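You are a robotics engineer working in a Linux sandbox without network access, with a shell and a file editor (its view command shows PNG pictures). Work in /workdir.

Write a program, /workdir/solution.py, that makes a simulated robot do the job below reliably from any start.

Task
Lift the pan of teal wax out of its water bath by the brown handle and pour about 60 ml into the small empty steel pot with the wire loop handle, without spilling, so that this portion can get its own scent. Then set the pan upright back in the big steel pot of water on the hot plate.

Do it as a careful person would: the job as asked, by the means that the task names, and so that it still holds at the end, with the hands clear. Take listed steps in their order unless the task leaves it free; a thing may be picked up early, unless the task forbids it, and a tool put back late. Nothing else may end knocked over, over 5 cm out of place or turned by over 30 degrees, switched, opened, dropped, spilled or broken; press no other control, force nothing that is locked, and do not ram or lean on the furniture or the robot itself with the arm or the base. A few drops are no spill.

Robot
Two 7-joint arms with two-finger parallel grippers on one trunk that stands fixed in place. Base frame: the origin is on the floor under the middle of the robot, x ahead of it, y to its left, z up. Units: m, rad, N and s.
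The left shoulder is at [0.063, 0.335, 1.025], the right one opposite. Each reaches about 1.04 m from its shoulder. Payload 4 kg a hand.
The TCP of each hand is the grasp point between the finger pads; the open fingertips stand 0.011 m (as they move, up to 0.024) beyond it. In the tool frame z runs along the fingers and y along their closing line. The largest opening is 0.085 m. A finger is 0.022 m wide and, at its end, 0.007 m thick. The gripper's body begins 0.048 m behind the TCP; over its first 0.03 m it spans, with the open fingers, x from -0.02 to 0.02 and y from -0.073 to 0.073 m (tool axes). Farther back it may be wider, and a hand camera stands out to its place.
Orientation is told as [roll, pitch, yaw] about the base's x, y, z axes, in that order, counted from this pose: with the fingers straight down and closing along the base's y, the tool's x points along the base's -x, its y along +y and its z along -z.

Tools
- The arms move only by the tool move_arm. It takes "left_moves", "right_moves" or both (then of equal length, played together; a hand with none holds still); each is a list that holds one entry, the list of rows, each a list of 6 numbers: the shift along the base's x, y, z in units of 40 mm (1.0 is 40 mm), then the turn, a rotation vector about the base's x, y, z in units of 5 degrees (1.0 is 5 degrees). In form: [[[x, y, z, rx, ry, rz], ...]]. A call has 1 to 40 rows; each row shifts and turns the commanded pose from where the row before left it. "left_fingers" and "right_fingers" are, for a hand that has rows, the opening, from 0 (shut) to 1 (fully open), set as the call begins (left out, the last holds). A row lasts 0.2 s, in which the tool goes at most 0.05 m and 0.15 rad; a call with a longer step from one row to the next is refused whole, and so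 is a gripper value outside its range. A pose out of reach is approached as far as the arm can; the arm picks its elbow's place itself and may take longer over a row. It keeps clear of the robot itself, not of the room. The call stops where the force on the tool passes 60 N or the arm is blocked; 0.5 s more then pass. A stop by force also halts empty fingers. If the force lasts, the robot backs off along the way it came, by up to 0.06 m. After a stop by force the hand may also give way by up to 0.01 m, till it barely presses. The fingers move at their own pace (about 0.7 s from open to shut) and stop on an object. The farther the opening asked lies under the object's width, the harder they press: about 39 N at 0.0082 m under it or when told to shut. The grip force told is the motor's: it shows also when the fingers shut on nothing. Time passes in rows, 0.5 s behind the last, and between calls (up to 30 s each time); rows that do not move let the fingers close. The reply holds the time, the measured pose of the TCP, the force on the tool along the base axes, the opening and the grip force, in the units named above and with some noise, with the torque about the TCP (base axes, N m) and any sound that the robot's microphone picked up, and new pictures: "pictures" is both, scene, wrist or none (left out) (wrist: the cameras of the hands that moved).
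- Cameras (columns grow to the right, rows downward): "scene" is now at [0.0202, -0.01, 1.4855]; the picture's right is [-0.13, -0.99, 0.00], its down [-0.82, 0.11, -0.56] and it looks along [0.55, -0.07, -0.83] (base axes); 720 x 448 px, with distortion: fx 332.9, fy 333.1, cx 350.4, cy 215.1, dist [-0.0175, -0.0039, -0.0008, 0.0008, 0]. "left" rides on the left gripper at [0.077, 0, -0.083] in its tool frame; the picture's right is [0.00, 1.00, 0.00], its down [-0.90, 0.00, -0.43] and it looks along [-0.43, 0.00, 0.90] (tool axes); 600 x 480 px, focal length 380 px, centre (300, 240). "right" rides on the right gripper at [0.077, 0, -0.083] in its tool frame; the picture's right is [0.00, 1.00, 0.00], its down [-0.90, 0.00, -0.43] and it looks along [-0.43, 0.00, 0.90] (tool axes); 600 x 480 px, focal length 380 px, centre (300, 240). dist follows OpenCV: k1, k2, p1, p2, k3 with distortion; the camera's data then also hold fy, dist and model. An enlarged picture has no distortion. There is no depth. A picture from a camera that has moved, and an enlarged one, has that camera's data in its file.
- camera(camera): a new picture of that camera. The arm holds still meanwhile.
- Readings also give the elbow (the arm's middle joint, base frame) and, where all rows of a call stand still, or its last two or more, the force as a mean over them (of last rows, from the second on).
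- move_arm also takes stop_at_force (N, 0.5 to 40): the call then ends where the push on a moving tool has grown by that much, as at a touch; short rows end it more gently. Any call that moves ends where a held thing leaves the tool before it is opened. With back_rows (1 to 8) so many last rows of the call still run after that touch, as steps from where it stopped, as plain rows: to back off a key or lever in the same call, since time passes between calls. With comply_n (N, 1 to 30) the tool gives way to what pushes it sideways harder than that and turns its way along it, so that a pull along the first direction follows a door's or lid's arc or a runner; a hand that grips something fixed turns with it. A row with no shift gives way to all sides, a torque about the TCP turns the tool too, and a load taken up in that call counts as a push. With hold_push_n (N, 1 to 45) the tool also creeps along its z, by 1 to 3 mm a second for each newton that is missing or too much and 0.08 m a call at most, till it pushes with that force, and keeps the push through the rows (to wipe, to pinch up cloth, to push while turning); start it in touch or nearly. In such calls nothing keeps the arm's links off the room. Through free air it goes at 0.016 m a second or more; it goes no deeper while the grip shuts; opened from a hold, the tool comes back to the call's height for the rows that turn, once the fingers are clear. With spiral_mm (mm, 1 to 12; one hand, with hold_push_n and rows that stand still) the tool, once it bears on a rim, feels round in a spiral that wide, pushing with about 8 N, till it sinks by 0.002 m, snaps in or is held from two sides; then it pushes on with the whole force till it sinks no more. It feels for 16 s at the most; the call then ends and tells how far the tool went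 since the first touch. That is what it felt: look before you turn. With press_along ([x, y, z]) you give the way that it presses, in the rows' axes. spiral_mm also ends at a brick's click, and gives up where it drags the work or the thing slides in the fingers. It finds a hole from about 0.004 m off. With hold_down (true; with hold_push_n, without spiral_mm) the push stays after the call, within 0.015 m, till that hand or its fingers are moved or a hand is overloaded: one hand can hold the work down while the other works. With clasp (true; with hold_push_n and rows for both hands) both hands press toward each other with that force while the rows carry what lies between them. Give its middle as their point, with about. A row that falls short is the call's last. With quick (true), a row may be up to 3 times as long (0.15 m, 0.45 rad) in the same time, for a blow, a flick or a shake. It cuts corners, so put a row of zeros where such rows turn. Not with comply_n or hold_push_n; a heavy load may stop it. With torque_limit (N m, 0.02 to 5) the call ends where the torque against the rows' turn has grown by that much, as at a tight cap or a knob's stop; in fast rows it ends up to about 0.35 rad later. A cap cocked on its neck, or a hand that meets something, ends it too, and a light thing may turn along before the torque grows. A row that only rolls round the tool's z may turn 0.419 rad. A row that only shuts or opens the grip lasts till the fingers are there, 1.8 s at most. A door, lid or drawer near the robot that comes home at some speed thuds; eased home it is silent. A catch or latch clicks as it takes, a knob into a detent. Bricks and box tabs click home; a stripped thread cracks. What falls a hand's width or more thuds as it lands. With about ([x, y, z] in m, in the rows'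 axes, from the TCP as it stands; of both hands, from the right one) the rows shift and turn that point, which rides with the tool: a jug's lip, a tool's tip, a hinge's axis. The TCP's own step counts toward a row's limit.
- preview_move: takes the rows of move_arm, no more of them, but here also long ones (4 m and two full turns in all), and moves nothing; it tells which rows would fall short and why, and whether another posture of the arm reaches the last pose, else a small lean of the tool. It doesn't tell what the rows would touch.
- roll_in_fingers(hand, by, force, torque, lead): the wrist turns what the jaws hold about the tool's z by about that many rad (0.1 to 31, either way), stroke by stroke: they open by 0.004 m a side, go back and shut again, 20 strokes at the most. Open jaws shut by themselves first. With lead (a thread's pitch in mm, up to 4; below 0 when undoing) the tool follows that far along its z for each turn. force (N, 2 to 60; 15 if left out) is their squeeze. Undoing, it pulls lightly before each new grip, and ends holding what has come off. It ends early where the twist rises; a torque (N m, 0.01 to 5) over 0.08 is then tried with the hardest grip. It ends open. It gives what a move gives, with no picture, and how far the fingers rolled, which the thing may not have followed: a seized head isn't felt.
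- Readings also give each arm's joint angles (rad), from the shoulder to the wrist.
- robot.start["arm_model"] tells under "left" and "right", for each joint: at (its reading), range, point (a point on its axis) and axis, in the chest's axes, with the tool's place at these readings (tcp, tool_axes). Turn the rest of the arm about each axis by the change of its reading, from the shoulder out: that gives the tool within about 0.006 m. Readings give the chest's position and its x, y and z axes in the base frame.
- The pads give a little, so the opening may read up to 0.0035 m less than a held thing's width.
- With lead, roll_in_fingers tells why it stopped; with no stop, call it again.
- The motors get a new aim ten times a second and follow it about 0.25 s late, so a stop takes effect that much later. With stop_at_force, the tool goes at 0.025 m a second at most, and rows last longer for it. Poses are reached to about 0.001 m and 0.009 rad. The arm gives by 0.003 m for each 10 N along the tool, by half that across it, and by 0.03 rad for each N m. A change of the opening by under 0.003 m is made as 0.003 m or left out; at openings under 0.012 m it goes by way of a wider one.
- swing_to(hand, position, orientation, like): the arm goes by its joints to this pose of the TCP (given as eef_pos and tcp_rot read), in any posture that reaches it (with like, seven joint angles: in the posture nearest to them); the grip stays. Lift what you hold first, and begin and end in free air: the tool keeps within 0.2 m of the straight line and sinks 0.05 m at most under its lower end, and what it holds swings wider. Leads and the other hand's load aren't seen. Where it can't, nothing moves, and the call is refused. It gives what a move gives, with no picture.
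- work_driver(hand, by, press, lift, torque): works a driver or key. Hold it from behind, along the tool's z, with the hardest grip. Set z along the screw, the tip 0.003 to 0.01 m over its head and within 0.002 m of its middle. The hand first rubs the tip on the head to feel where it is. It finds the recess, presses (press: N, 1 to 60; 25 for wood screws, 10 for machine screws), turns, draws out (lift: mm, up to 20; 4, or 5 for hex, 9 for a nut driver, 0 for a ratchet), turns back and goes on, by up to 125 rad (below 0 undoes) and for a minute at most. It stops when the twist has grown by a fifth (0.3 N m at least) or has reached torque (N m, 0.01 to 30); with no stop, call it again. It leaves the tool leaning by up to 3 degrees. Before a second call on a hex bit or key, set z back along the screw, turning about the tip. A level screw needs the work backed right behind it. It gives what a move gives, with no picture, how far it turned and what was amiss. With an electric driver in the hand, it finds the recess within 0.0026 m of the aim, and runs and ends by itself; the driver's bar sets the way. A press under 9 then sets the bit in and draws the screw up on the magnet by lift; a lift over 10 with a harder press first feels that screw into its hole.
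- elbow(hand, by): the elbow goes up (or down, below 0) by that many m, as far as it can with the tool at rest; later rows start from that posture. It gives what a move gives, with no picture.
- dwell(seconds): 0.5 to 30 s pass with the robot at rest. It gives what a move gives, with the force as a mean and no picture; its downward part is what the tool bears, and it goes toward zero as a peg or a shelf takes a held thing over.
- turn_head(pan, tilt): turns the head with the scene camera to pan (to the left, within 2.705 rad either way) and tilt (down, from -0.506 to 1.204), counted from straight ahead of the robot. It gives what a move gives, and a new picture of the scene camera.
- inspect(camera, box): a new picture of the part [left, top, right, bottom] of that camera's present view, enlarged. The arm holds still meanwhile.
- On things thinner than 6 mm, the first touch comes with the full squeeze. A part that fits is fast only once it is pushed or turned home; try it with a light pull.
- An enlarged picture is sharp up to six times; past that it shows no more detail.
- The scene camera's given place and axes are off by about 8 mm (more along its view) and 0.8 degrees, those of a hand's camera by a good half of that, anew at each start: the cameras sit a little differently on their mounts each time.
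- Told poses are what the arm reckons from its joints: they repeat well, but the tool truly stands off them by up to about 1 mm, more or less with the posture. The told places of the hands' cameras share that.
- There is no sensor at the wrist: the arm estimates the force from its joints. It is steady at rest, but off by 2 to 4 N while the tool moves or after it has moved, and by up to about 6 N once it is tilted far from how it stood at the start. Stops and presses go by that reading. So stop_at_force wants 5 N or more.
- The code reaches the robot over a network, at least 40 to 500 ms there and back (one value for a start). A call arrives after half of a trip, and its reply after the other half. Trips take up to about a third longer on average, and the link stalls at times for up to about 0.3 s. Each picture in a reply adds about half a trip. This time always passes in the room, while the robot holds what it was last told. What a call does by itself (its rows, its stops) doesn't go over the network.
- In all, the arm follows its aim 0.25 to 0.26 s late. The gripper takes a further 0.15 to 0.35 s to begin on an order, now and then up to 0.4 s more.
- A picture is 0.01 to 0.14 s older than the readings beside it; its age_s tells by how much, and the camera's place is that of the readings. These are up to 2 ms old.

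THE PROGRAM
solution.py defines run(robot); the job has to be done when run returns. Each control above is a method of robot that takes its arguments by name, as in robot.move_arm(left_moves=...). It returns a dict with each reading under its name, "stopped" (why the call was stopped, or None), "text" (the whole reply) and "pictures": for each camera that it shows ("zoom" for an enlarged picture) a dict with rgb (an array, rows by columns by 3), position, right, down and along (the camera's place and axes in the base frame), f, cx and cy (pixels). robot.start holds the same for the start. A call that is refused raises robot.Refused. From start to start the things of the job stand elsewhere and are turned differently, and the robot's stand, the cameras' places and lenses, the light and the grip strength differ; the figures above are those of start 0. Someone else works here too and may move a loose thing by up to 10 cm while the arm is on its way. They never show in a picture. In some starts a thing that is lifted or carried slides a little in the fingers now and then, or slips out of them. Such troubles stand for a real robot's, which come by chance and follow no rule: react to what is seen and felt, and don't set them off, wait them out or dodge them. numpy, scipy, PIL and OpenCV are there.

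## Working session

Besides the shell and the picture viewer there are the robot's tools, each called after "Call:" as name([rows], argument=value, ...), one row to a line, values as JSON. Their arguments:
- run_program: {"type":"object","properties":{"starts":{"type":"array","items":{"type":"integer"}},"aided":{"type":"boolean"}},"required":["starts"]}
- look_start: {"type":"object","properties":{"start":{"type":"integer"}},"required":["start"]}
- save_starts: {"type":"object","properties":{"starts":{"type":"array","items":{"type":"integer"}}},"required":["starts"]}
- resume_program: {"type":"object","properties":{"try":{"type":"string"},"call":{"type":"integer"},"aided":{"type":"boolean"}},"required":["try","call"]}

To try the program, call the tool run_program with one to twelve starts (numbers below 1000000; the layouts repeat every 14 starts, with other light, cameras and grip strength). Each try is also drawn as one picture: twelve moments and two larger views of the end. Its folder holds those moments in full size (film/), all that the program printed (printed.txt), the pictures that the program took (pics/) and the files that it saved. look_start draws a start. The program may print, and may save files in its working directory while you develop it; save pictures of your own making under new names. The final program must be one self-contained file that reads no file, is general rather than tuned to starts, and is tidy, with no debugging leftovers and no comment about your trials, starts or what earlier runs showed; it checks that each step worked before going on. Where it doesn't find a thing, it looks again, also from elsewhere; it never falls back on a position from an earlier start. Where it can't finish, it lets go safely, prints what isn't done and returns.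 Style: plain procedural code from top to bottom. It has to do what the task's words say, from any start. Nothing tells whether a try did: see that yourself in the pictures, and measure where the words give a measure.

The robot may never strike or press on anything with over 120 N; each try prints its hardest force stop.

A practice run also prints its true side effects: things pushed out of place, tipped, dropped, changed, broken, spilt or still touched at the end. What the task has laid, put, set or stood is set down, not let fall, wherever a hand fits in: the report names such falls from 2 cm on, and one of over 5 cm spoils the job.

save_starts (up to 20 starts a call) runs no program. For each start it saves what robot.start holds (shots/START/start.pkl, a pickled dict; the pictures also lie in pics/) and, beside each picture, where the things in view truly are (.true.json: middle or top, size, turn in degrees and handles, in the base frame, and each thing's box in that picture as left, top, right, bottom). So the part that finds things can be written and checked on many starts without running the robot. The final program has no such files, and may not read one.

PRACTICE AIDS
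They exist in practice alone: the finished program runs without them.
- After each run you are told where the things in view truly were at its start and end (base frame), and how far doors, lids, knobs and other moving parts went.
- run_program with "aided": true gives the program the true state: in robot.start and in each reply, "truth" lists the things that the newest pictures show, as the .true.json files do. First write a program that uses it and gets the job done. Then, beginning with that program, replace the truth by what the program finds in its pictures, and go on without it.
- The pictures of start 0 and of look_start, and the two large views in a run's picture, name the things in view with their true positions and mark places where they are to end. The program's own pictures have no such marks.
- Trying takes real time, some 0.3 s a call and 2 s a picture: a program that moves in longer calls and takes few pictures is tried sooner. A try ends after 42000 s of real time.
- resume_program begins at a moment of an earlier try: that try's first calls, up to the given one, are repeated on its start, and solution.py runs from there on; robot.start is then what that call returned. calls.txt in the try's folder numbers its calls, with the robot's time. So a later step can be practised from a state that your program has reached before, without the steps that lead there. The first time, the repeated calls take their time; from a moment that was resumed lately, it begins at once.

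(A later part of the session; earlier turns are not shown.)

```bash
cd /workdir; ls; ls dev runs; wc solution.py; cat solution.py
```

```text
dev
pics
runs
shots
solution.py
start0
dev:
base.py
common.py
e1.py
e2.py
e3.py
e4.py
e5.py
g1.py
g2.py
g3.py
g4.py
g5.py
g6.py
g7.py
g8.py
kin.py
lib1.py
plan1.py
plan2.py
plan3.py
sheet.py
t1.py
util.py

runs:
002_start0
003_start0
004_start0
005_start0
006_start0
007_start0
  444  2470 19202 solution.py
"""Pour about 60 ml of wax from the pan in the water bath into the small steel pot.

The left hand does the job and measures with its own camera. A pose is a pair (position, axes).
The pan's pose has its origin in the middle of the rim, x toward the handle and z out of the opening.
"""
import cv2
import numpy as np
from scipy import ndimage
from scipy.optimize import least_squares
from scipy.spatial.transform import Rotation

PORTION = 60.0              # ml
SHORT_BY = 5.0              # ml; a portion that lacks more than this is topped up

# Inner walls as (depth under the rim, radius), and other sizes of the vessels, in m.
PAN_WALL = np.array([(0, 0.0535), (0.030, 0.0518), (0.075, 0.0446), (0.078, 0.042)])
POT_WALL = np.array([(0, 0.0445), (0.018, 0.0430), (0.033, 0.0399), (0.045, 0.0355), (0.0495, 0.030)])
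PAN_RIM, PAN_LIP = PAN_WALL[0, 1], 0.0565
POT_RIM, POT_FLANGE = POT_WALL[0, 1], 0.0500
BATH_RIM, BATH_FLANGE = 0.0790, 0.0855
HANDLE_SPAN, HANDLE_TOP = (0.072, 0.155), 0.008
POT_UNDER_PAN = 0.099       # the small pot's rim lies this far under the rim of the pan in its bath
BATH_UNDER_PAN = 0.008

GRIP_AT = 0.108             # from the pan's middle along the handle
GRIP_SLANT = np.radians(35)
OPEN = 0.7
LIFT = 0.13
SEAT_OFFSET = 0.012         # the pan stands off the bath's middle so that the fingers clear its rim
OVER_LIP = 0.0              # ml that still stand above the lip when the pour is cut

UP = np.array([0.0, 0.0, 1.0])
FINGERS_DOWN = np.diag([-1.0, 1.0, -1.0])


class Trouble(Exception):
    """A step did not work."""


class Dropped(Trouble):
    """The pan is no longer in the hand."""


# ---------------------------------------------------------------- geometry

def unit(v):
    return v / np.linalg.norm(v, axis=-1, keepdims=True)


def turn(vector):
    return Rotation.from_rotvec(vector).as_matrix()


def turn_between(a, b):
    return Rotation.from_matrix(b @ a.T).as_rotvec()


def level_direction(angle):
    return np.array([np.cos(angle), np.sin(angle), 0.0])


def bearing(v):
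    return np.arctan2(v[1], v[0])


def chain(a, b):
    return a[0] + a[1] @ b[0], a[1] @ b[1]


def inverse(a):
    return -a[1].T @ a[0], a[1].T


def blend(a, b, s):
    return a[0] + s * (b[0] - a[0]), turn(s * turn_between(a[1], b[1])) @ a[1]


def raised(a, height):
    return a[0] + height * UP, a[1]


def axes_from(normal, toward):
    x = unit(toward - normal * (toward @ normal))
    return np.column_stack([x, np.cross(normal, x), normal])


def slanted_tool(heading, slant):
    """Tool axes with the fingers pointing to this heading and down by slant, the camera on top."""
    z = level_direction(heading) * np.cos(slant) - UP * np.sin(slant)
    x = level_direction(heading) * np.sin(slant) + UP * np.cos(slant)
    return np.column_stack([x, np.cross(z, x), z])


def circle(centre, radius, normal=UP, count=180):
    angle = np.linspace(0, 2 * np.pi, count, endpoint=False)[:, None]
    x, y, _ = axes_from(normal, np.array([1.0, 0.0, 0.0])).T
    return centre + radius * (np.cos(angle) * x + np.sin(angle) * y)


# ---------------------------------------------------------------- volumes

def volume_under(wall, depth, tilt=0.0):
    """Millilitres under a level surface that meets the wall's low side at this depth."""
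    step = 0.0001
    d = np.arange(step / 2, wall[-1, 0], step)
    radius = np.interp(d, *wall.T)
    edge = np.interp(depth, *wall.T) - (d - depth) / np.tan(max(tilt, 1e-6))
    t = np.clip(edge / radius, -1, 1)
    return 1e6 * step * np.sum(radius ** 2 * (np.arccos(t) - t * np.sqrt(1 - t ** 2)))


def tilt_that_keeps(millilitres):
    tilts = np.radians(np.arange(75, 5, -1.0))
    return np.interp(millilitres, [volume_under(PAN_WALL, 0, t) for t in tilts], tilts)


# ---------------------------------------------------------------- pictures

def pinhole(pic, mount=np.eye(3)):
    """The picture without distortion, its axes corrected by the turn of the camera on its mount."""
    rgb = np.asarray(pic["rgb"])
    if "dist" in pic:
        told = np.array([[pic["f"], 0, pic["cx"]], [0, pic["fy"], pic["cy"]], [0, 0, 1]])
        square = np.array([[pic["f"], 0, pic["cx"]], [0, pic["f"], pic["cy"]], [0, 0, 1]])
        rgb = cv2.undistort(rgb, told, np.asarray(pic["dist"], float), None, square)
    axes = Rotation.from_matrix(np.column_stack([pic["right"], pic["down"], pic["along"]])).as_matrix()
    return {"rgb": rgb.astype(np.float32), "eye": np.asarray(pic["position"], float), "axes": axes @ mount,
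            "f": pic["f"], "middle": np.array([pic["cx"], pic["cy"]])}


def project(pic, points):
    local = (points - pic["eye"]) @ pic["axes"]
    return pic["middle"] + pic["f"] * local[..., :2] / np.maximum(local[..., 2:], 1e-3)


def rays(pic, pixels):
    flat = (pixels - pic["middle"]) / pic["f"]
    return np.concatenate([flat, np.ones_like(flat[..., :1])], -1) @ pic["axes"].T


def off_middle(pic, directions, centre, normal=UP):
    """How far from centre these lines of sight cross its plane."""
    reach = ((centre - pic["eye"]) @ normal) / (directions @ normal)
    return np.linalg.norm(pic["eye"] + directions * reach[..., None] - centre, axis=-1)


def in_picture(pic, pixels):
    return ((pixels > 2) & (pixels < np.array(pic["rgb"].shape[1::-1]) - 3)).all(-1)


def sample(image, pixels):
    pixels = pixels.astype(np.float32)
    return cv2.remap(image, pixels[..., 0], pixels[..., 1], cv2.INTER_LINEAR, borderMode=cv2.BORDER_REPLICATE)


def look(robot, camera, mount=np.eye(3)):
    return pinhole(robot.camera(camera=camera)["pictures"][camera], mount)


def look_closely(robot, camera, pic, points, mount=np.eye(3)):
    """An enlarged picture of the part of the present view pic that holds these points."""
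    size = np.array(pic["rgb"].shape[1::-1])
    pixels = project(pic, points)
    low, high = pixels.min(0), pixels.max(0)
    half = size * np.clip(((high - low) / size).max(), 1 / 6, 1) / 2
    middle = np.clip((low + high) / 2, half, size - half)
    box = [int(round(v)) for v in np.r_[middle - half, middle + half]]
    return pinhole(robot.inspect(camera=camera, box=box)["pictures"]["zoom"], mount)


def balanced(rgb):
    """The colours with the cast of the camera taken out, judged by the nearly grey parts."""
    rgb = cv2.GaussianBlur(rgb, (0, 0), 1.0)
    grey = rgb.mean(-1)
    plain = (np.ptp(rgb, axis=-1) < 0.22 * grey) & (grey > 60) & (grey < 235)
    if plain.sum() < 500:
        return rgb
    return rgb / np.median(rgb[plain] / grey[plain, None], axis=0)


def tealness(rgb):
    red, green, blue = np.moveaxis(balanced(rgb), -1, 0)
    return (np.minimum(green, blue) - red) / (np.maximum(green, blue) + 10)


def brownness(rgb):
    red, green, blue = np.moveaxis(balanced(rgb), -1, 0)
    excess = red - green
    hue = (green - blue) / np.maximum(excess, 1)
    return ((excess > 0.22 * red + 3) & (excess < 0.7 * red) & (hue > -0.2) & (hue < 0.5)).astype(np.float32)


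def rim_points(pic, image, ring, search, sign):
    """The strongest outward edge of image within search pixels of each point of the ring."""
    pixels = project(pic, ring)
    along = np.roll(pixels, -1, 0) - np.roll(pixels, 1, 0)
    across = unit(along[:, ::-1] * [1, -1])
    across *= np.sign(np.sum(across * (pixels - pixels.mean(0)), 1))[:, None]
    offsets = np.arange(-search - 3, search + 3.01, 0.25)
    grid = pixels[:, None] + offsets[:, None] * across[:, None]
    slope = ndimage.gaussian_filter1d(sample(image, grid), 4, axis=1, order=1)[:, 12:-12]
    best = (sign * slope if sign else np.abs(slope)).argmax(1)
    good = in_picture(pic, grid).all(1) & (best > 0) & (best < slope.shape[1] - 1)
    return grid[np.arange(len(ring)), best + 12][good]


def fit_teal_rim(pic, centre, normal, radius, search, may_tilt, hidden=None):
    """Fit the edge between a teal inside and its steel rim. Gives middle, normal and the share that fits."""
    teal = np.clip(tealness(pic["rgb"]), 0, 0.22)
    red = np.log(pic["rgb"][..., 0] + 60)
    per_metre = pic["f"] / np.linalg.norm(centre - pic["eye"])
    x, y, _ = axes_from(normal, np.array([1.0, 0.0, 0.0])).T
    first, state, share = normal, np.r_[centre, 0, 0], 0.0
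    for image, width in ((-teal, search), (-teal, search / 3), (red, 0.0012), (red, 0.0008)):
        ring = circle(centre, radius, normal)
        directions = rays(pic, rim_points(pic, image, ring, max(2.0, width * per_metre), 1))
        if hidden is not None:
            directions = directions[~hidden(directions)]
        if len(directions) < 30:
            return centre, normal, 0.0

        def misfit(s):
            tilted = unit(first + s[3] * x + s[4] * y)
            return np.r_[off_middle(pic, directions, s[:3], tilted) - radius, s[3:] * (1e-4 if may_tilt else 10)]

        fit = least_squares(misfit, state, loss="cauchy", f_scale=max(width / 8, 0.00015), x_scale=0.01)
        state = fit.x
        centre, normal = state[:3], unit(first + state[3] * x + state[4] * y)
        share = np.sum(np.abs(fit.fun[:-2]) < max(0.0005, 1 / per_metre)) / len(ring)
    return centre, normal, share


def pan_candidates(pic):
    """Rough middles of dark teal blobs, the largest first, taken to be as wide as the pan."""
    teal = tealness(pic["rgb"])
    bright = pic["rgb"].max(-1)
    mask = ((teal > 0.16) & (bright < np.percentile(bright, 85))).astype(np.uint8)
    mask = cv2.morphologyEx(mask, cv2.MORPH_OPEN, np.ones((3, 3), np.uint8))
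    outlines = cv2.findContours(mask, cv2.RETR_EXTERNAL, cv2.CHAIN_APPROX_NONE)[0]
    middles = []
    for outline in sorted(outlines, key=cv2.contourArea, reverse=True)[:3]:
        if cv2.contourArea(outline) < 300:
            break
        directions = rays(pic, outline[:, 0].astype(float))
        flat = (directions[:, :2] / np.maximum(-directions[:, 2:], 0.05)).astype(np.float32)
        middle, spread = cv2.minEnclosingCircle(flat * 1000)
        middles.append(pic["eye"] + np.r_[middle, -1000] * PAN_RIM / spread)
    return middles


def handle_direction(pic, centre):
    """The bearing of the brown handle from the pan's middle, or None."""
    angles = np.radians(np.arange(0, 360, 0.5))
    reach = np.linspace(*HANDLE_SPAN, 30)
    spokes = np.stack([np.cos(angles), np.sin(angles), 0 * angles], -1)
    pixels = project(pic, centre + HANDLE_TOP * UP + reach[:, None, None] * spokes)
    cover = (sample(brownness(pic["rgb"]), pixels) * in_picture(pic, pixels)).mean(0)
    bar = ndimage.uniform_filter1d(cover, 11, mode="wrap")
    score = bar - np.maximum(np.roll(bar, 30), np.roll(bar, -30))
    best = score.argmax()
    if score[best] < 0.4:
        return None
    near = np.arange(-24, 25)
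    return angles[best] + np.radians(0.5) * np.average(near, weights=cover[(best + near) % len(cover)])


def ring_scores(pic, low, high, height, radii, cell):
    """For each place of a level grid: how well edges follow circles of these radii round it."""
    margin = max(radii) + 4 * cell
    xs, ys = (np.arange(low[i] - margin, high[i] + margin, cell) for i in (0, 1))
    places = np.stack(np.meshgrid(xs, ys, [height], indexing="ij"), -1)[:, :, 0]
    pixels = project(pic, places)
    per_cell = cell * pic["f"] / np.linalg.norm(places.mean((0, 1)) - pic["eye"])
    grey = cv2.GaussianBlur(pic["rgb"].mean(-1), (0, 0), max(0.6, 0.4 * per_cell))
    top = np.log(sample(grey, pixels) + 20)
    gx, gy = np.gradient(top)
    weight = in_picture(pic, pixels) / (gx ** 2 + gy ** 2 + 0.02 ** 2)
    k = np.arange(-int(margin / cell), int(margin / cell) + 1) * cell
    kx, ky = np.meshgrid(k, k, indexing="ij")
    band = sum(np.exp(-0.5 * ((np.hypot(kx, ky) - radius) / (0.6 * cell)) ** 2) for radius in radii)
    band /= band.sum()
    twice = 2 * np.arctan2(ky, kx)
    score = (cv2.filter2D((gx ** 2 - gy ** 2) * weight, -1, band * np.cos(twice), borderType=cv2.BORDER_CONSTANT)
             + cv2.filter2D(2 * gx * gy * weight, -1, band * np.sin(twice), borderType=cv2.BORDER_CONSTANT))
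    inside = ((places[..., :2] >= low[:2]) & (places[..., :2] <= high[:2])).all(-1)
    return places, score * inside


def find_ring(pic, near, within, radii, cell):
    """The middle of the best steel rim with these radii at the height of near, and its score."""
    best, best_score = near, -1.0
    for lift in (0.0, -0.006, 0.006):
        places, score = ring_scores(pic, near - within, near + within, near[2] + lift, radii, cell)
        at = np.unravel_index(score.argmax(), score.shape)
        if score[at] > best_score:
            best, best_score = places[at], score[at]
    sight = best - pic["eye"]
    return pic["eye"] + sight * (near[2] - pic["eye"][2]) / sight[2], best_score


def wax_depth(pic, centre, normal, wall, between, hidden=None):
    """How far under the rim the level wax surface meets the wall, and how clearly that line stands out."""
    depths = np.arange(between[0] - 0.002, between[1] + 0.002, 0.0001)
    spokes = circle(np.zeros(3), 1.0, normal, 240)
    under_rim = depths[:, None] + np.interp(depths, *wall.T)[:, None] * spokes[:, 2] / normal[2]
    points = centre - under_rim[..., None] * normal + np.interp(under_rim, *wall.T)[..., None] * spokes
    directions = points - pic["eye"]
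    pixels = project(pic, points)
    seen = in_picture(pic, pixels) & (off_middle(pic, directions, centre, normal) < wall[0, 1] - 0.002)
    if hidden is not None:
        seen &= ~hidden(directions)
    colours = np.log(sample(cv2.GaussianBlur(pic["rgb"], (0, 0), 0.8), pixels) + 8)
    colours = ndimage.uniform_filter1d(colours, 5, axis=1, mode="wrap")
    change = np.linalg.norm(ndimage.gaussian_filter1d(colours, 3, axis=0, order=1), axis=-1)
    if seen.sum() < 20 * len(depths):
        return None, 0.0
    usual = np.median(change[seen])
    strength = np.sum(np.minimum(change / usual, 6) * seen, 1) / (seen.sum(1) + 5)
    strength = ndimage.gaussian_filter1d(strength, 3)[20:-20]
    best = strength.argmax()
    return depths[20 + best], strength[best] / np.median(strength)


# ---------------------------------------------------------------- motion

def tool_pose(reading, hand="left"):
    axes = Rotation.from_euler("xyz", reading[hand + "_tcp_rot"]).as_matrix() @ FINGERS_DOWN
    return np.array(reading[hand + "_eef_pos"], float), axes


def rows_through(start, poses):
    rows = []
    for pose in poses:
        shift, spin = pose[0] - start[0], turn_between(start[1], pose[1])
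        rows.append([float(v) for v in np.r_[shift / 0.04, spin / np.radians(5)]])
        start = pose
    return rows


def row_count(a, b, step, spin):
    """Rows for an eased move from a to b whose longest row is about step m and spin rad."""
    most = max(np.linalg.norm(b[0] - a[0]) / step, np.linalg.norm(turn_between(a[1], b[1])) / spin)
    return max(3, int(np.ceil(most * np.pi / 2)))


def eased(a, b, count):
    return [blend(a, b, 0.5 - 0.5 * np.cos(np.pi * k / count)) for k in range(1, count + 1)]


def play(robot, reading, poses, **options):
    """Lead the left tool through these poses, one a row."""
    rows = rows_through(tool_pose(reading), poses)
    for first in range(0, len(rows), 40):
        reading = robot.move_arm(left_moves=[rows[first:first + 40]], **options)
        if reading["stopped"]:
            break
    return reading


def arrived(reading, goal):
    now = tool_pose(reading)
    return np.linalg.norm(now[0] - goal[0]) < 0.006 and np.linalg.norm(turn_between(now[1], goal[1])) < 0.04


def move_hand(robot, reading, goal, step=0.045, **options):
    start = tool_pose(reading)
    reading = play(robot, reading, eased(start, goal, row_count(start, goal, step, 0.14)), **options)
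    if not arrived(reading, goal):
        raise Trouble(f"the hand did not get to its place ({reading['stopped']})")
    return reading


def set_fingers(robot, opening):
    return robot.move_arm(left_moves=[[[0.0] * 6] * 5], left_fingers=opening)


def holds_handle(reading):
    return 0.010 < reading["left_width"] < 0.028 and reading["left_grip_force"] > 10


def lead_pan(robot, reading, grip, poses, **options):
    """Lead the held pan through these poses. grip is the pan's pose in the tool's frame."""
    tool_poses = [chain(pose, inverse(grip)) for pose in poses]
    reading = play(robot, reading, tool_poses, **options)
    if not holds_handle(reading):
        raise Dropped("the pan left the fingers")
    if not arrived(reading, tool_poses[-1]) and "stop_at_force" not in options:
        raise Trouble(f"the pan did not get to its place ({reading['stopped']})")
    return reading


def carry(robot, reading, grip, goal, step=0.03, **options):
    start = chain(tool_pose(reading), grip)
    count = max(row_count(start, goal, step, 0.07),
                row_count(tool_pose(reading), chain(goal, inverse(grip)), step, 0.07))
    return lead_pan(robot, reading, grip, eased(start, goal, count), **options)


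def pouring_pose(pot, way, tilt, back=0.0, lift=0.0):
    """The pan tilted with its lip over the pot's middle, its foot just above the level of the pot's rim.

    way is the heading of the fingers and how far to their right the lip lies; back draws the lip away.
    """
    heading, side = way
    flow = level_direction(heading - side)
    tipped = turn(np.cross(UP, flow) * tilt)
    foot = 0.078 * np.cos(tilt) - 0.012 * np.sin(tilt)
    lip = pot - back * flow + (foot + 0.007 + lift) * UP
    return lip - PAN_LIP * tipped @ flow, tipped @ turn(UP * (heading + np.pi))


def looking_pose(pot, way):
    """The pan held aside so that the hand's camera sees the whole pot."""
    return pouring_pose(pot, way, np.radians(15), back=0.05, lift=0.03)


def choose_way(robot, pot, grip, tilts):
    """The way of pouring that the arm reaches with its elbow up and its wrist well bent."""
    model = robot.start["arm_model"]["left"]
    shoulder, elbow, wrist = np.array(model["point"])[[1, 3, 5]]
    upper, fore = np.linalg.norm(elbow - shoulder), np.linalg.norm(wrist - elbow)
    hand = np.linalg.norm(model["tcp"] - wrist)
    shoulder = shoulder + robot.start["chest position"]
    best, best_cost = None, np.inf
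    for heading in bearing(pot - shoulder) - np.radians(np.arange(5, 56, 5)):
        for side in np.radians(np.arange(40, 86, 5)):
            way = (heading, side)
            cost = 0.3 * abs(heading - side + np.radians(95)) + 0.3 * abs(side - np.radians(50))
            for pose in [looking_pose(pot, way)] + [pouring_pose(pot, way, tilt) for tilt in tilts]:
                place, axes = chain(pose, inverse(grip))
                span = place - hand * axes[:, 2] - shoulder
                length = np.linalg.norm(span)
                if length > upper + fore - 0.004:
                    cost = np.inf
                    break
                along = (upper ** 2 - fore ** 2 + length ** 2) / (2 * length)
                bent = axes_from(span / length, UP) @ [np.sqrt(upper ** 2 - along ** 2), 0, along]
                wrist_bend = np.arccos(unit(span - bent) @ axes[:, 2])
                cost += 2 * max(0, 0.55 - wrist_bend) + 10 * max(0, length - upper - fore + 0.05)
            if cost < best_cost:
                best, best_cost = way, cost
    if best is None:
        raise Trouble("the small pot is out of reach")
    return best
```

```bash
cd /workdir/dev; cat t1.py; cat kin.py; cat sheet.py
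```

```text
import sys,json,glob,pickle,time; sys.path.insert(0,'/workdir')
from PIL import Image
from solution import *
np.set_printoptions(precision=4, suppress=True, linewidth=170)
def raw(path):
    path=path.replace('.png','')
    if not path.startswith('/'): path='/workdir/runs/'+path
    p=json.load(open(path+'.json')); p['rgb']=np.array(Image.open(path+'.png').convert('RGB')); return p
def P(path,mount=np.eye(3)): return pinhole(raw(path),mount)
def save(img,name='a'): Image.fromarray(np.clip(img,0,255).astype(np.uint8)).save(f'/workdir/pics/{name}.png')
def layout(i):
    T={}
    for f in glob.glob(f'/workdir/shots/{i%14}/pics/*.true.json'):
        for t in json.load(open(f))['things']: T[t['name']]=t
    w,m=T['wax pan'],T['melting pot']
    c=np.array(w['centre'])-.0535*level_direction(np.radians(w['yaw']));c[2]=1.033
    s=np.array(m['centre'])-.045*level_direction(np.radians(m['yaw']));s[2]=.934
    return c,s,np.array(T['steel pot']['centre'])*[1,1,0]+[0,0,1.025]
if __name__=='__main__':
    print([ (t,round(volume_under(PAN_WALL,0,np.radians(t)))) for t in (30,35,38,39,40,43,46,46.5,50,55)])
    print([round(volume_under(PAN_WALL,d)) for d in (.039,.047)],[round(volume_under(POT_WALL,d)) for d in (.033,.035,0)])
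    for n in ('003_start0/pics/004_zoom','003_start0/pics/007_zoom','003_start0/pics/010_zoom','005_start0/pics/004_left','005_start0/pics/002_left','007_start0/pics/038_zoom','007_start0/pics/040_zoom'):
        p=P(n); t=time.time(); c,nn,sh=fit_teal_rim(p,np.array([.382,-.061,1.033]),UP,PAN_RIM,.01,False); c2,n2,sh2=fit_teal_rim(p,c,UP,PAN_RIM,.003,True)
        d=wax_depth(p,c,UP,PAN_WALL,(.022,.058)); print(n,c,round(sh,2),n2,np.array(d),round(volume_under(PAN_WALL,d[0])),handle_direction(p,c),round(time.time()-t,2))
    for n in ('007_start0/pics/023_zoom','007_start0/pics/043_zoom','007_start0/pics/045_zoom','007_start0/pics/046_zoom'):
        p=P(n); c,nn,sh=fit_teal_rim(p,np.array([.805,.264,.934]),UP,POT_RIM,.008,False); d=wax_depth(p,c,UP,POT_WALL,(.02,.046)); print(n,c,round(sh,2),np.array(d),round(volume_under(POT_WALL,d[0])))
    for i in range(14):
        c,s,b=layout(i); p=P(f'/workdir/shots/{i}/pics/000_scene'); C=pan_candidates(p)
        c1,_,sh=fit_teal_rim(p,C[0],UP,PAN_RIM,.01,False); h=handle_direction(p,c1)
        print(i,len(C),C[0]-c,c1-c,round(sh,2),h and round(np.degrees(h),1))
from util import *
S=pickle.load(open('/workdir/shots/0/start.pkl','rb'))
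CH=np.array([0,0,1.0248])
def fk(q,hand='left',M=S['arm_model']):
    m=M[hand]; R=np.eye(3); t=np.zeros(3); P=[];A=[]
    for i in range(7):
        a=R@unit(m['axis'][i]); p=R@m['point'][i]+t; P.append(p+CH);A.append(a)
        Q=rot(a*(q[i]-m['at'][i])); R=Q@R; t=Q@(t-p)+p
    tcp=R@m['tcp']+t+CH; Rt=R@np.array(m['tool_axes']).T
    P=np.array(P);A=np.array(A)
    J=np.vstack([np.cross(A,tcp-P).T,A.T])
    return tcp,Rot.from_matrix(Rt).as_matrix(),J,P
def ik(q,p,R,hand='left',it=30):
    q=np.array(q,float); lo,hi=np.array(S['arm_model'][hand]['range']).T
    for _ in range(it):
        t,Rt,J,P=fk(q,hand); e=np.r_[p-t,rotvec(R@Rt.T)]
        if np.linalg.norm(e)<1e-4: break
        dq=J.T@np.linalg.solve(J@J.T+1e-4*np.eye(6),e); dq*=min(1,.2/abs(dq).max())
        q=np.clip(q+dq,lo,hi)
    return q,np.linalg.norm(e),P
def track(q,poses,hand='left'):
    out=[]
    for p,R in poses:
        t,Rt,_,_=fk(q,hand); dr=rotvec(R@Rt.T); n=int(max(np.linalg.norm(p-t)/.02,np.linalg.norm(dr)/.06))+1
        m6=9;mz=9
        for k in range(1,n+1):
            q,e,P=ik(q,t+(p-t)*k/n,rot(dr*k/n)@Rt,hand); m6=min(m6,abs(q[5])); mz=min(mz,P[3][2])
        out.append((q,e,P,m6,mz))
    return out
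if __name__=='__main__':
    q=S['left_joint angles']; c=np.array([.382,-.061,1.035]); a=np.radians(76);u=np.array([np.cos(a),np.sin(a),0]);n=np.cross(UP,u)
    s=np.array([.804,.2645,.937])
    ps=[view_pose(*x) for x in [(c + 0.05*u + [0, 0, 0.26], c + 0.05*u, -u), (c + 0.2 * u + [0, 0, 0.22], c+0.03*u, -u), (c + 0.08*u + 0.17 * n + [0, 0, 0.2], c+0.06*u, -u)]]
    ps+=[view_pose(e,s,UP) for e in [s + [-0.25, 0, 0.25], s + [-0.1, 0, 0.27], s + [-0.15, -0.15, 0.15]]]
    for o in track(q,ps): print(o[0],o[1],o[2][3])
import sys
from PIL import Image, ImageDraw
def sheet(files, cols, out, size=None):
    ims=[Image.open(f).convert('RGB') for f in files]
    if size: ims=[i.resize((size,int(i.height*size/i.width)),Image.LANCZOS) for i in ims]
    w=max(i.width for i in ims); h=max(i.height for i in ims)
    W=Image.new('RGB',(w*cols,h*((len(ims)+cols-1)//cols)))
    for j,(im,f) in enumerate(zip(ims,files)):
        ImageDraw.Draw(im).text((3,3),'/'.join(f.split('/')[-3::2]),fill=(255,255,0))
        W.paste(im,((j%cols)*w,(j//cols)*h))
    W.save(out)
if __name__=='__main__':
    cols,size=int(sys.argv[1]),int(sys.argv[2])
    sheet(sys.argv[3:],cols,'/workdir/pics/a.png',size or None)
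```

```bash
cd /workdir/dev; cat common.py; cat e5.py; cat util.py; cat plan1.py; ls ../runs/007_start0/pics | head -120
```

```text
AL = np.radians(35)
def grip():
    z = np.array([-np.cos(AL), 0, -np.sin(AL)]); x = np.array([-np.sin(AL), 0, np.cos(AL)])
    return np.array([.10, 0, .003]), np.column_stack([x, np.cross(z, x), z])
def tool(c, Rp):
    g, Rg = grip(); return c + Rp @ g, Rp @ Rg
def pour(s, head, phi, th, h, back=0.015):
    Rp = Rz(head + np.pi); l0 = np.array([-np.cos(phi), np.sin(phi), 0]); l = Rp @ l0
    Rp = rot(np.cross(UP, l) * th) @ Rp
    return s - back * l + h * UP - Rp @ l0 * .055, Rp
def between(a, b):
    dr = rotvec(b[1] @ a[1].T)
    return lambda s: tool(a[0] + s * (b[0] - a[0]), rot(dr * s) @ a[1])
def tell(r):
    for n in ("wax pan", "melting pot"): print("   ", {k: v for k, v in (thing(r, n) or {}).items() if k not in ("size", "box")})
def follow(robot, r, poses, **kw):
    p0, Ra = pose(r, "left"); rows = []
    for p, R in poses:
        rows.append(list(np.r_[(p - p0) / 0.04, rotvec(R @ Ra.T) / np.radians(5)])); p0, Ra = p, R
    r = robot.move_arm(left_moves=[rows], **kw)
    print(r["stopped"], "t", r["t"])
    return r
def hang(th): return 0.076 * np.cos(th) - 0.0125 * np.sin(th) + 0.006
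def after(robot, r, A, s, rpic):
    c = np.array([0.382, -0.061, 1.033]); Rp = Rz(np.radians(76))
    robot.dwell(seconds=2)
    zoom(robot, "right", rpic, s - 0.02 * UP, 0.05)
    zoom(robot, "left", robot.camera(camera="left")["pictures"]["left"], s - 0.01 * UP, 0.05)
    B = (A[0] * [1, 1, 0] + 1.17 * UP, Rz(np.arctan2(A[1][1, 0], A[1][0, 0])))
    r = smooth(robot, r, "left", between(A, B), 12)
    r = go(robot, r, "right", np.array([0.45, -0.33, 1.27]), rot([0, -0.3, 0]) @ R0)
    C = (c + 0.13 * UP, Rp)
    r = smooth(robot, r, "left", between(B, C), 25)
    r = smooth(robot, r, "left", between(C, (c + 0.01 * UP, Rp)), 10)
    r = smooth(robot, r, "left", between((c + 0.01 * UP, Rp), (c - 0.01 * UP, Rp)), 10, stop_at_force=6); tell(r)
    r = robot.move_arm(left_moves=[[[0] * 6] * 4], left_fingers=0.7); tell(r)
    r = go(robot, r, "left", *tool(c + 0.1 * UP, Rp))
    u = Rp[:, 0]
    for eye in (c + 0.16 * u + 0.2 * UP, c + 0.03 * u + 0.24 * UP):
        r = go(robot, r, "left", *view_pose(eye, c, -u), pictures="wrist")
        zoom(robot, "left", r["pictures"]["left"], c - 0.005 * UP, 0.06)
    for eye in (s + [-0.17, 0.17, 0.27], s + [-0.07, 0.07, 0.27]):
        r = go(robot, r, "left", *view_pose(eye, s, UP), pictures="wrist")
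        zoom(robot, "left", r["pictures"]["left"], s - 0.005 * UP, 0.05)
    zoom(robot, "left", r["pictures"]["left"], s - 0.05 * UP, 0.14)
def run(robot):
    r = robot.start
    s = np.array([0.804, 0.2645, 0.937])
    head = np.arctan2(s[1] - .335, s[0] - .063) - np.radians(30); phi = np.radians(45)
    A = pour(s, head, phi, 0, 0.2)
    r = go(robot, r, "right", *view_pose(np.array([0.58, -0.02, 1.15]), s + [0, 0.03, 0.09], -UP), pictures="wrist")
    pic = r["pictures"]["right"]
    zoom(robot, "right", pic, s - 0.02 * UP, 0.05)
    at = lambda t: pour(s, head, phi, np.radians(t), hang(np.radians(t)), back=BACK)
    r = smooth(robot, r, "left", between(A, at(33)), 15)
    r = follow(robot, r, [tool(*at(t)) for t in UPS]); tell(r)
    zoom(robot, "right", pic, s + 0.015 * UP, 0.06)
    r = follow(robot, r, [tool(*at(t)) for t in DOWNS], pictures="wrist")
    after(robot, r, at(DOWNS[-1]), s, pic)
BACK = -0.003
UPS = [34, 36, 38.5, 41, 43.5, 45.5, 46.5]
DOWNS = [45, 42, 38, 34, 31, 30]
import json, glob, sys
from base import *
from PIL import Image
from scipy.optimize import least_squares
from scipy import ndimage as ndi
np.set_printoptions(precision=4, suppress=True, linewidth=160)
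def load(path):
    path = path.replace('.png','')
    p = json.load(open(path + '.json'))
    for k in ('position','right','down','along'): p[k] = np.array(p[k], float)
    p['rgb'] = np.array(Image.open(path + '.png').convert('RGB'))
    return p
def rays(pic, uv):
    uv = np.asarray(uv, float)
    return pic['along'] + ((uv[...,:1]-pic['cx'])*pic['right'] + (uv[...,1:]-pic['cy'])*pic['down'])/pic['f']
def on_z(pic, uv, z):
    d = rays(pic, uv); return pic['position'] + d*((z-pic['position'][2])/d[...,2:])
def sample(img, uv):
    return cv2.remap(img.astype(np.float32), uv[...,0].astype(np.float32), uv[...,1].astype(np.float32), cv2.INTER_LINEAR, borderMode=cv2.BORDER_REPLICATE)
def circle(c, r, n=180):
    a = np.linspace(0, 2*np.pi, n, endpoint=False)
    return np.asarray(c) + r*np.stack([np.cos(a), np.sin(a), 0*a], -1)
def save(img, name='a'):
    Image.fromarray(np.clip(img,0,255).astype(np.uint8)).save(f'/workdir/pics/{name}.png')
def draw(img, uv, col, s=1):
    for p in np.reshape(uv,(-1,2)):
        x,y=int(round((p[0]+.5)*s-.5)),int(round((p[1]+.5)*s-.5))
        if 0<=x<img.shape[1] and 0<=y<img.shape[0]: img[y,x]=col
from kin import *
def layout(i):
    T={}
    for f in glob.glob(f'/workdir/shots/{i}/pics/*.true.json'):
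        for t in json.load(open(f))['things']: T[t['name']]=t
    w,m=T['wax pan'],T['melting pot']
    a=np.radians(w['yaw']);u=np.array([np.cos(a),np.sin(a),0]); c=np.array(w['centre'])-.0535*u;c[2]=1.033
    a=np.radians(m['yaw']);v=np.array([np.cos(a),np.sin(a),0]); s=np.array(m['centre'])-.045*v;s[2]=.937
    return c,u,s,v,pickle.load(open(f'/workdir/shots/{i}/start.pkl','rb'))
def Rz(a): return rot([0,0,a])
def grip(al):
    # pan frame: x toward the handle, z up
    z=np.array([-np.cos(al),0,-np.sin(al)]);x=np.array([-np.sin(al),0,np.cos(al)])
    return np.array([.10,0,.003]),np.column_stack([x,np.cross(z,x),z])
def pour(s,head,phi,th,al,h=.04):
    Rp=Rz(head+np.pi); l0=np.array([-np.cos(phi),np.sin(phi),0]); l=Rp@l0
    Rp=rot(np.cross(UP,l)*th)@Rp
    c=s-.015*l+h*UP-Rp@l0*.055
    g,Rg=grip(al); return c+Rp@g,Rp@Rg
if __name__=='__main__':
  L=[layout(i) for i in range(14)]
  for al in (30,40):
   for phi in (90,75,-90):
    for off in (-20,-35,-50,-65):
        worst=[];
        for c,u,s,v,st in L:
            a=np.radians(al); g,Rg=grip(a); Rp=Rz(np.arctan2(u[1],u[0]))
            bear=np.arctan2(s[1]-.335,s[0]-.063); head=bear+np.radians(off)
            ps=[(c+Rp@g+[0,0,.1],Rp@Rg),(c+Rp@g,Rp@Rg),(c+Rp@g+[0,0,.12],Rp@Rg)]
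            ps+=[pour(s,head,np.radians(phi),np.radians(t),a,h) for t,h in ((15,.16),(25,.1),(40,.05),(55,.04),(70,.035))]
            o=track(st['left_joint angles'],ps)
            worst.append([max(x[1] for x in o),min(x[3] for x in o),min(x[4] for x in o),min(x[0][1] for x in o),min(x[0][3] for x in o),min(x[2][5][2] for x in o),max(abs(x[0][6]) for x in o)])
        w=np.array(worst); print(al,phi,off,'fails',(w[:,0]>.001).sum(),'j6',w[:,1].min().round(2),'elbz',w[:,2].min().round(2),'j2',w[:,3].min().round(2),'j4',w[:,4].min().round(2),'wristz',w[:,5].min().round(2),'j7',w[:,6].max().round(2))
013_left.json
013_left.png
013_scene.json
013_scene.png
014_right.json
014_right.png
015_zoom.json
015_zoom.png
019_zoom.json
019_zoom.png
020_left.json
020_left.png
023_zoom.json
023_zoom.png
024_left.json
024_left.png
025_zoom.json
025_zoom.png
036_left.json
036_left.png
038_zoom.json
038_zoom.png
039_left.json
039_left.png
040_zoom.json
040_zoom.png
041_left.json
041_left.png
043_zoom.json
043_zoom.png
044_left.json
044_left.png
045_zoom.json
045_zoom.png
046_zoom.json
046_zoom.png
```

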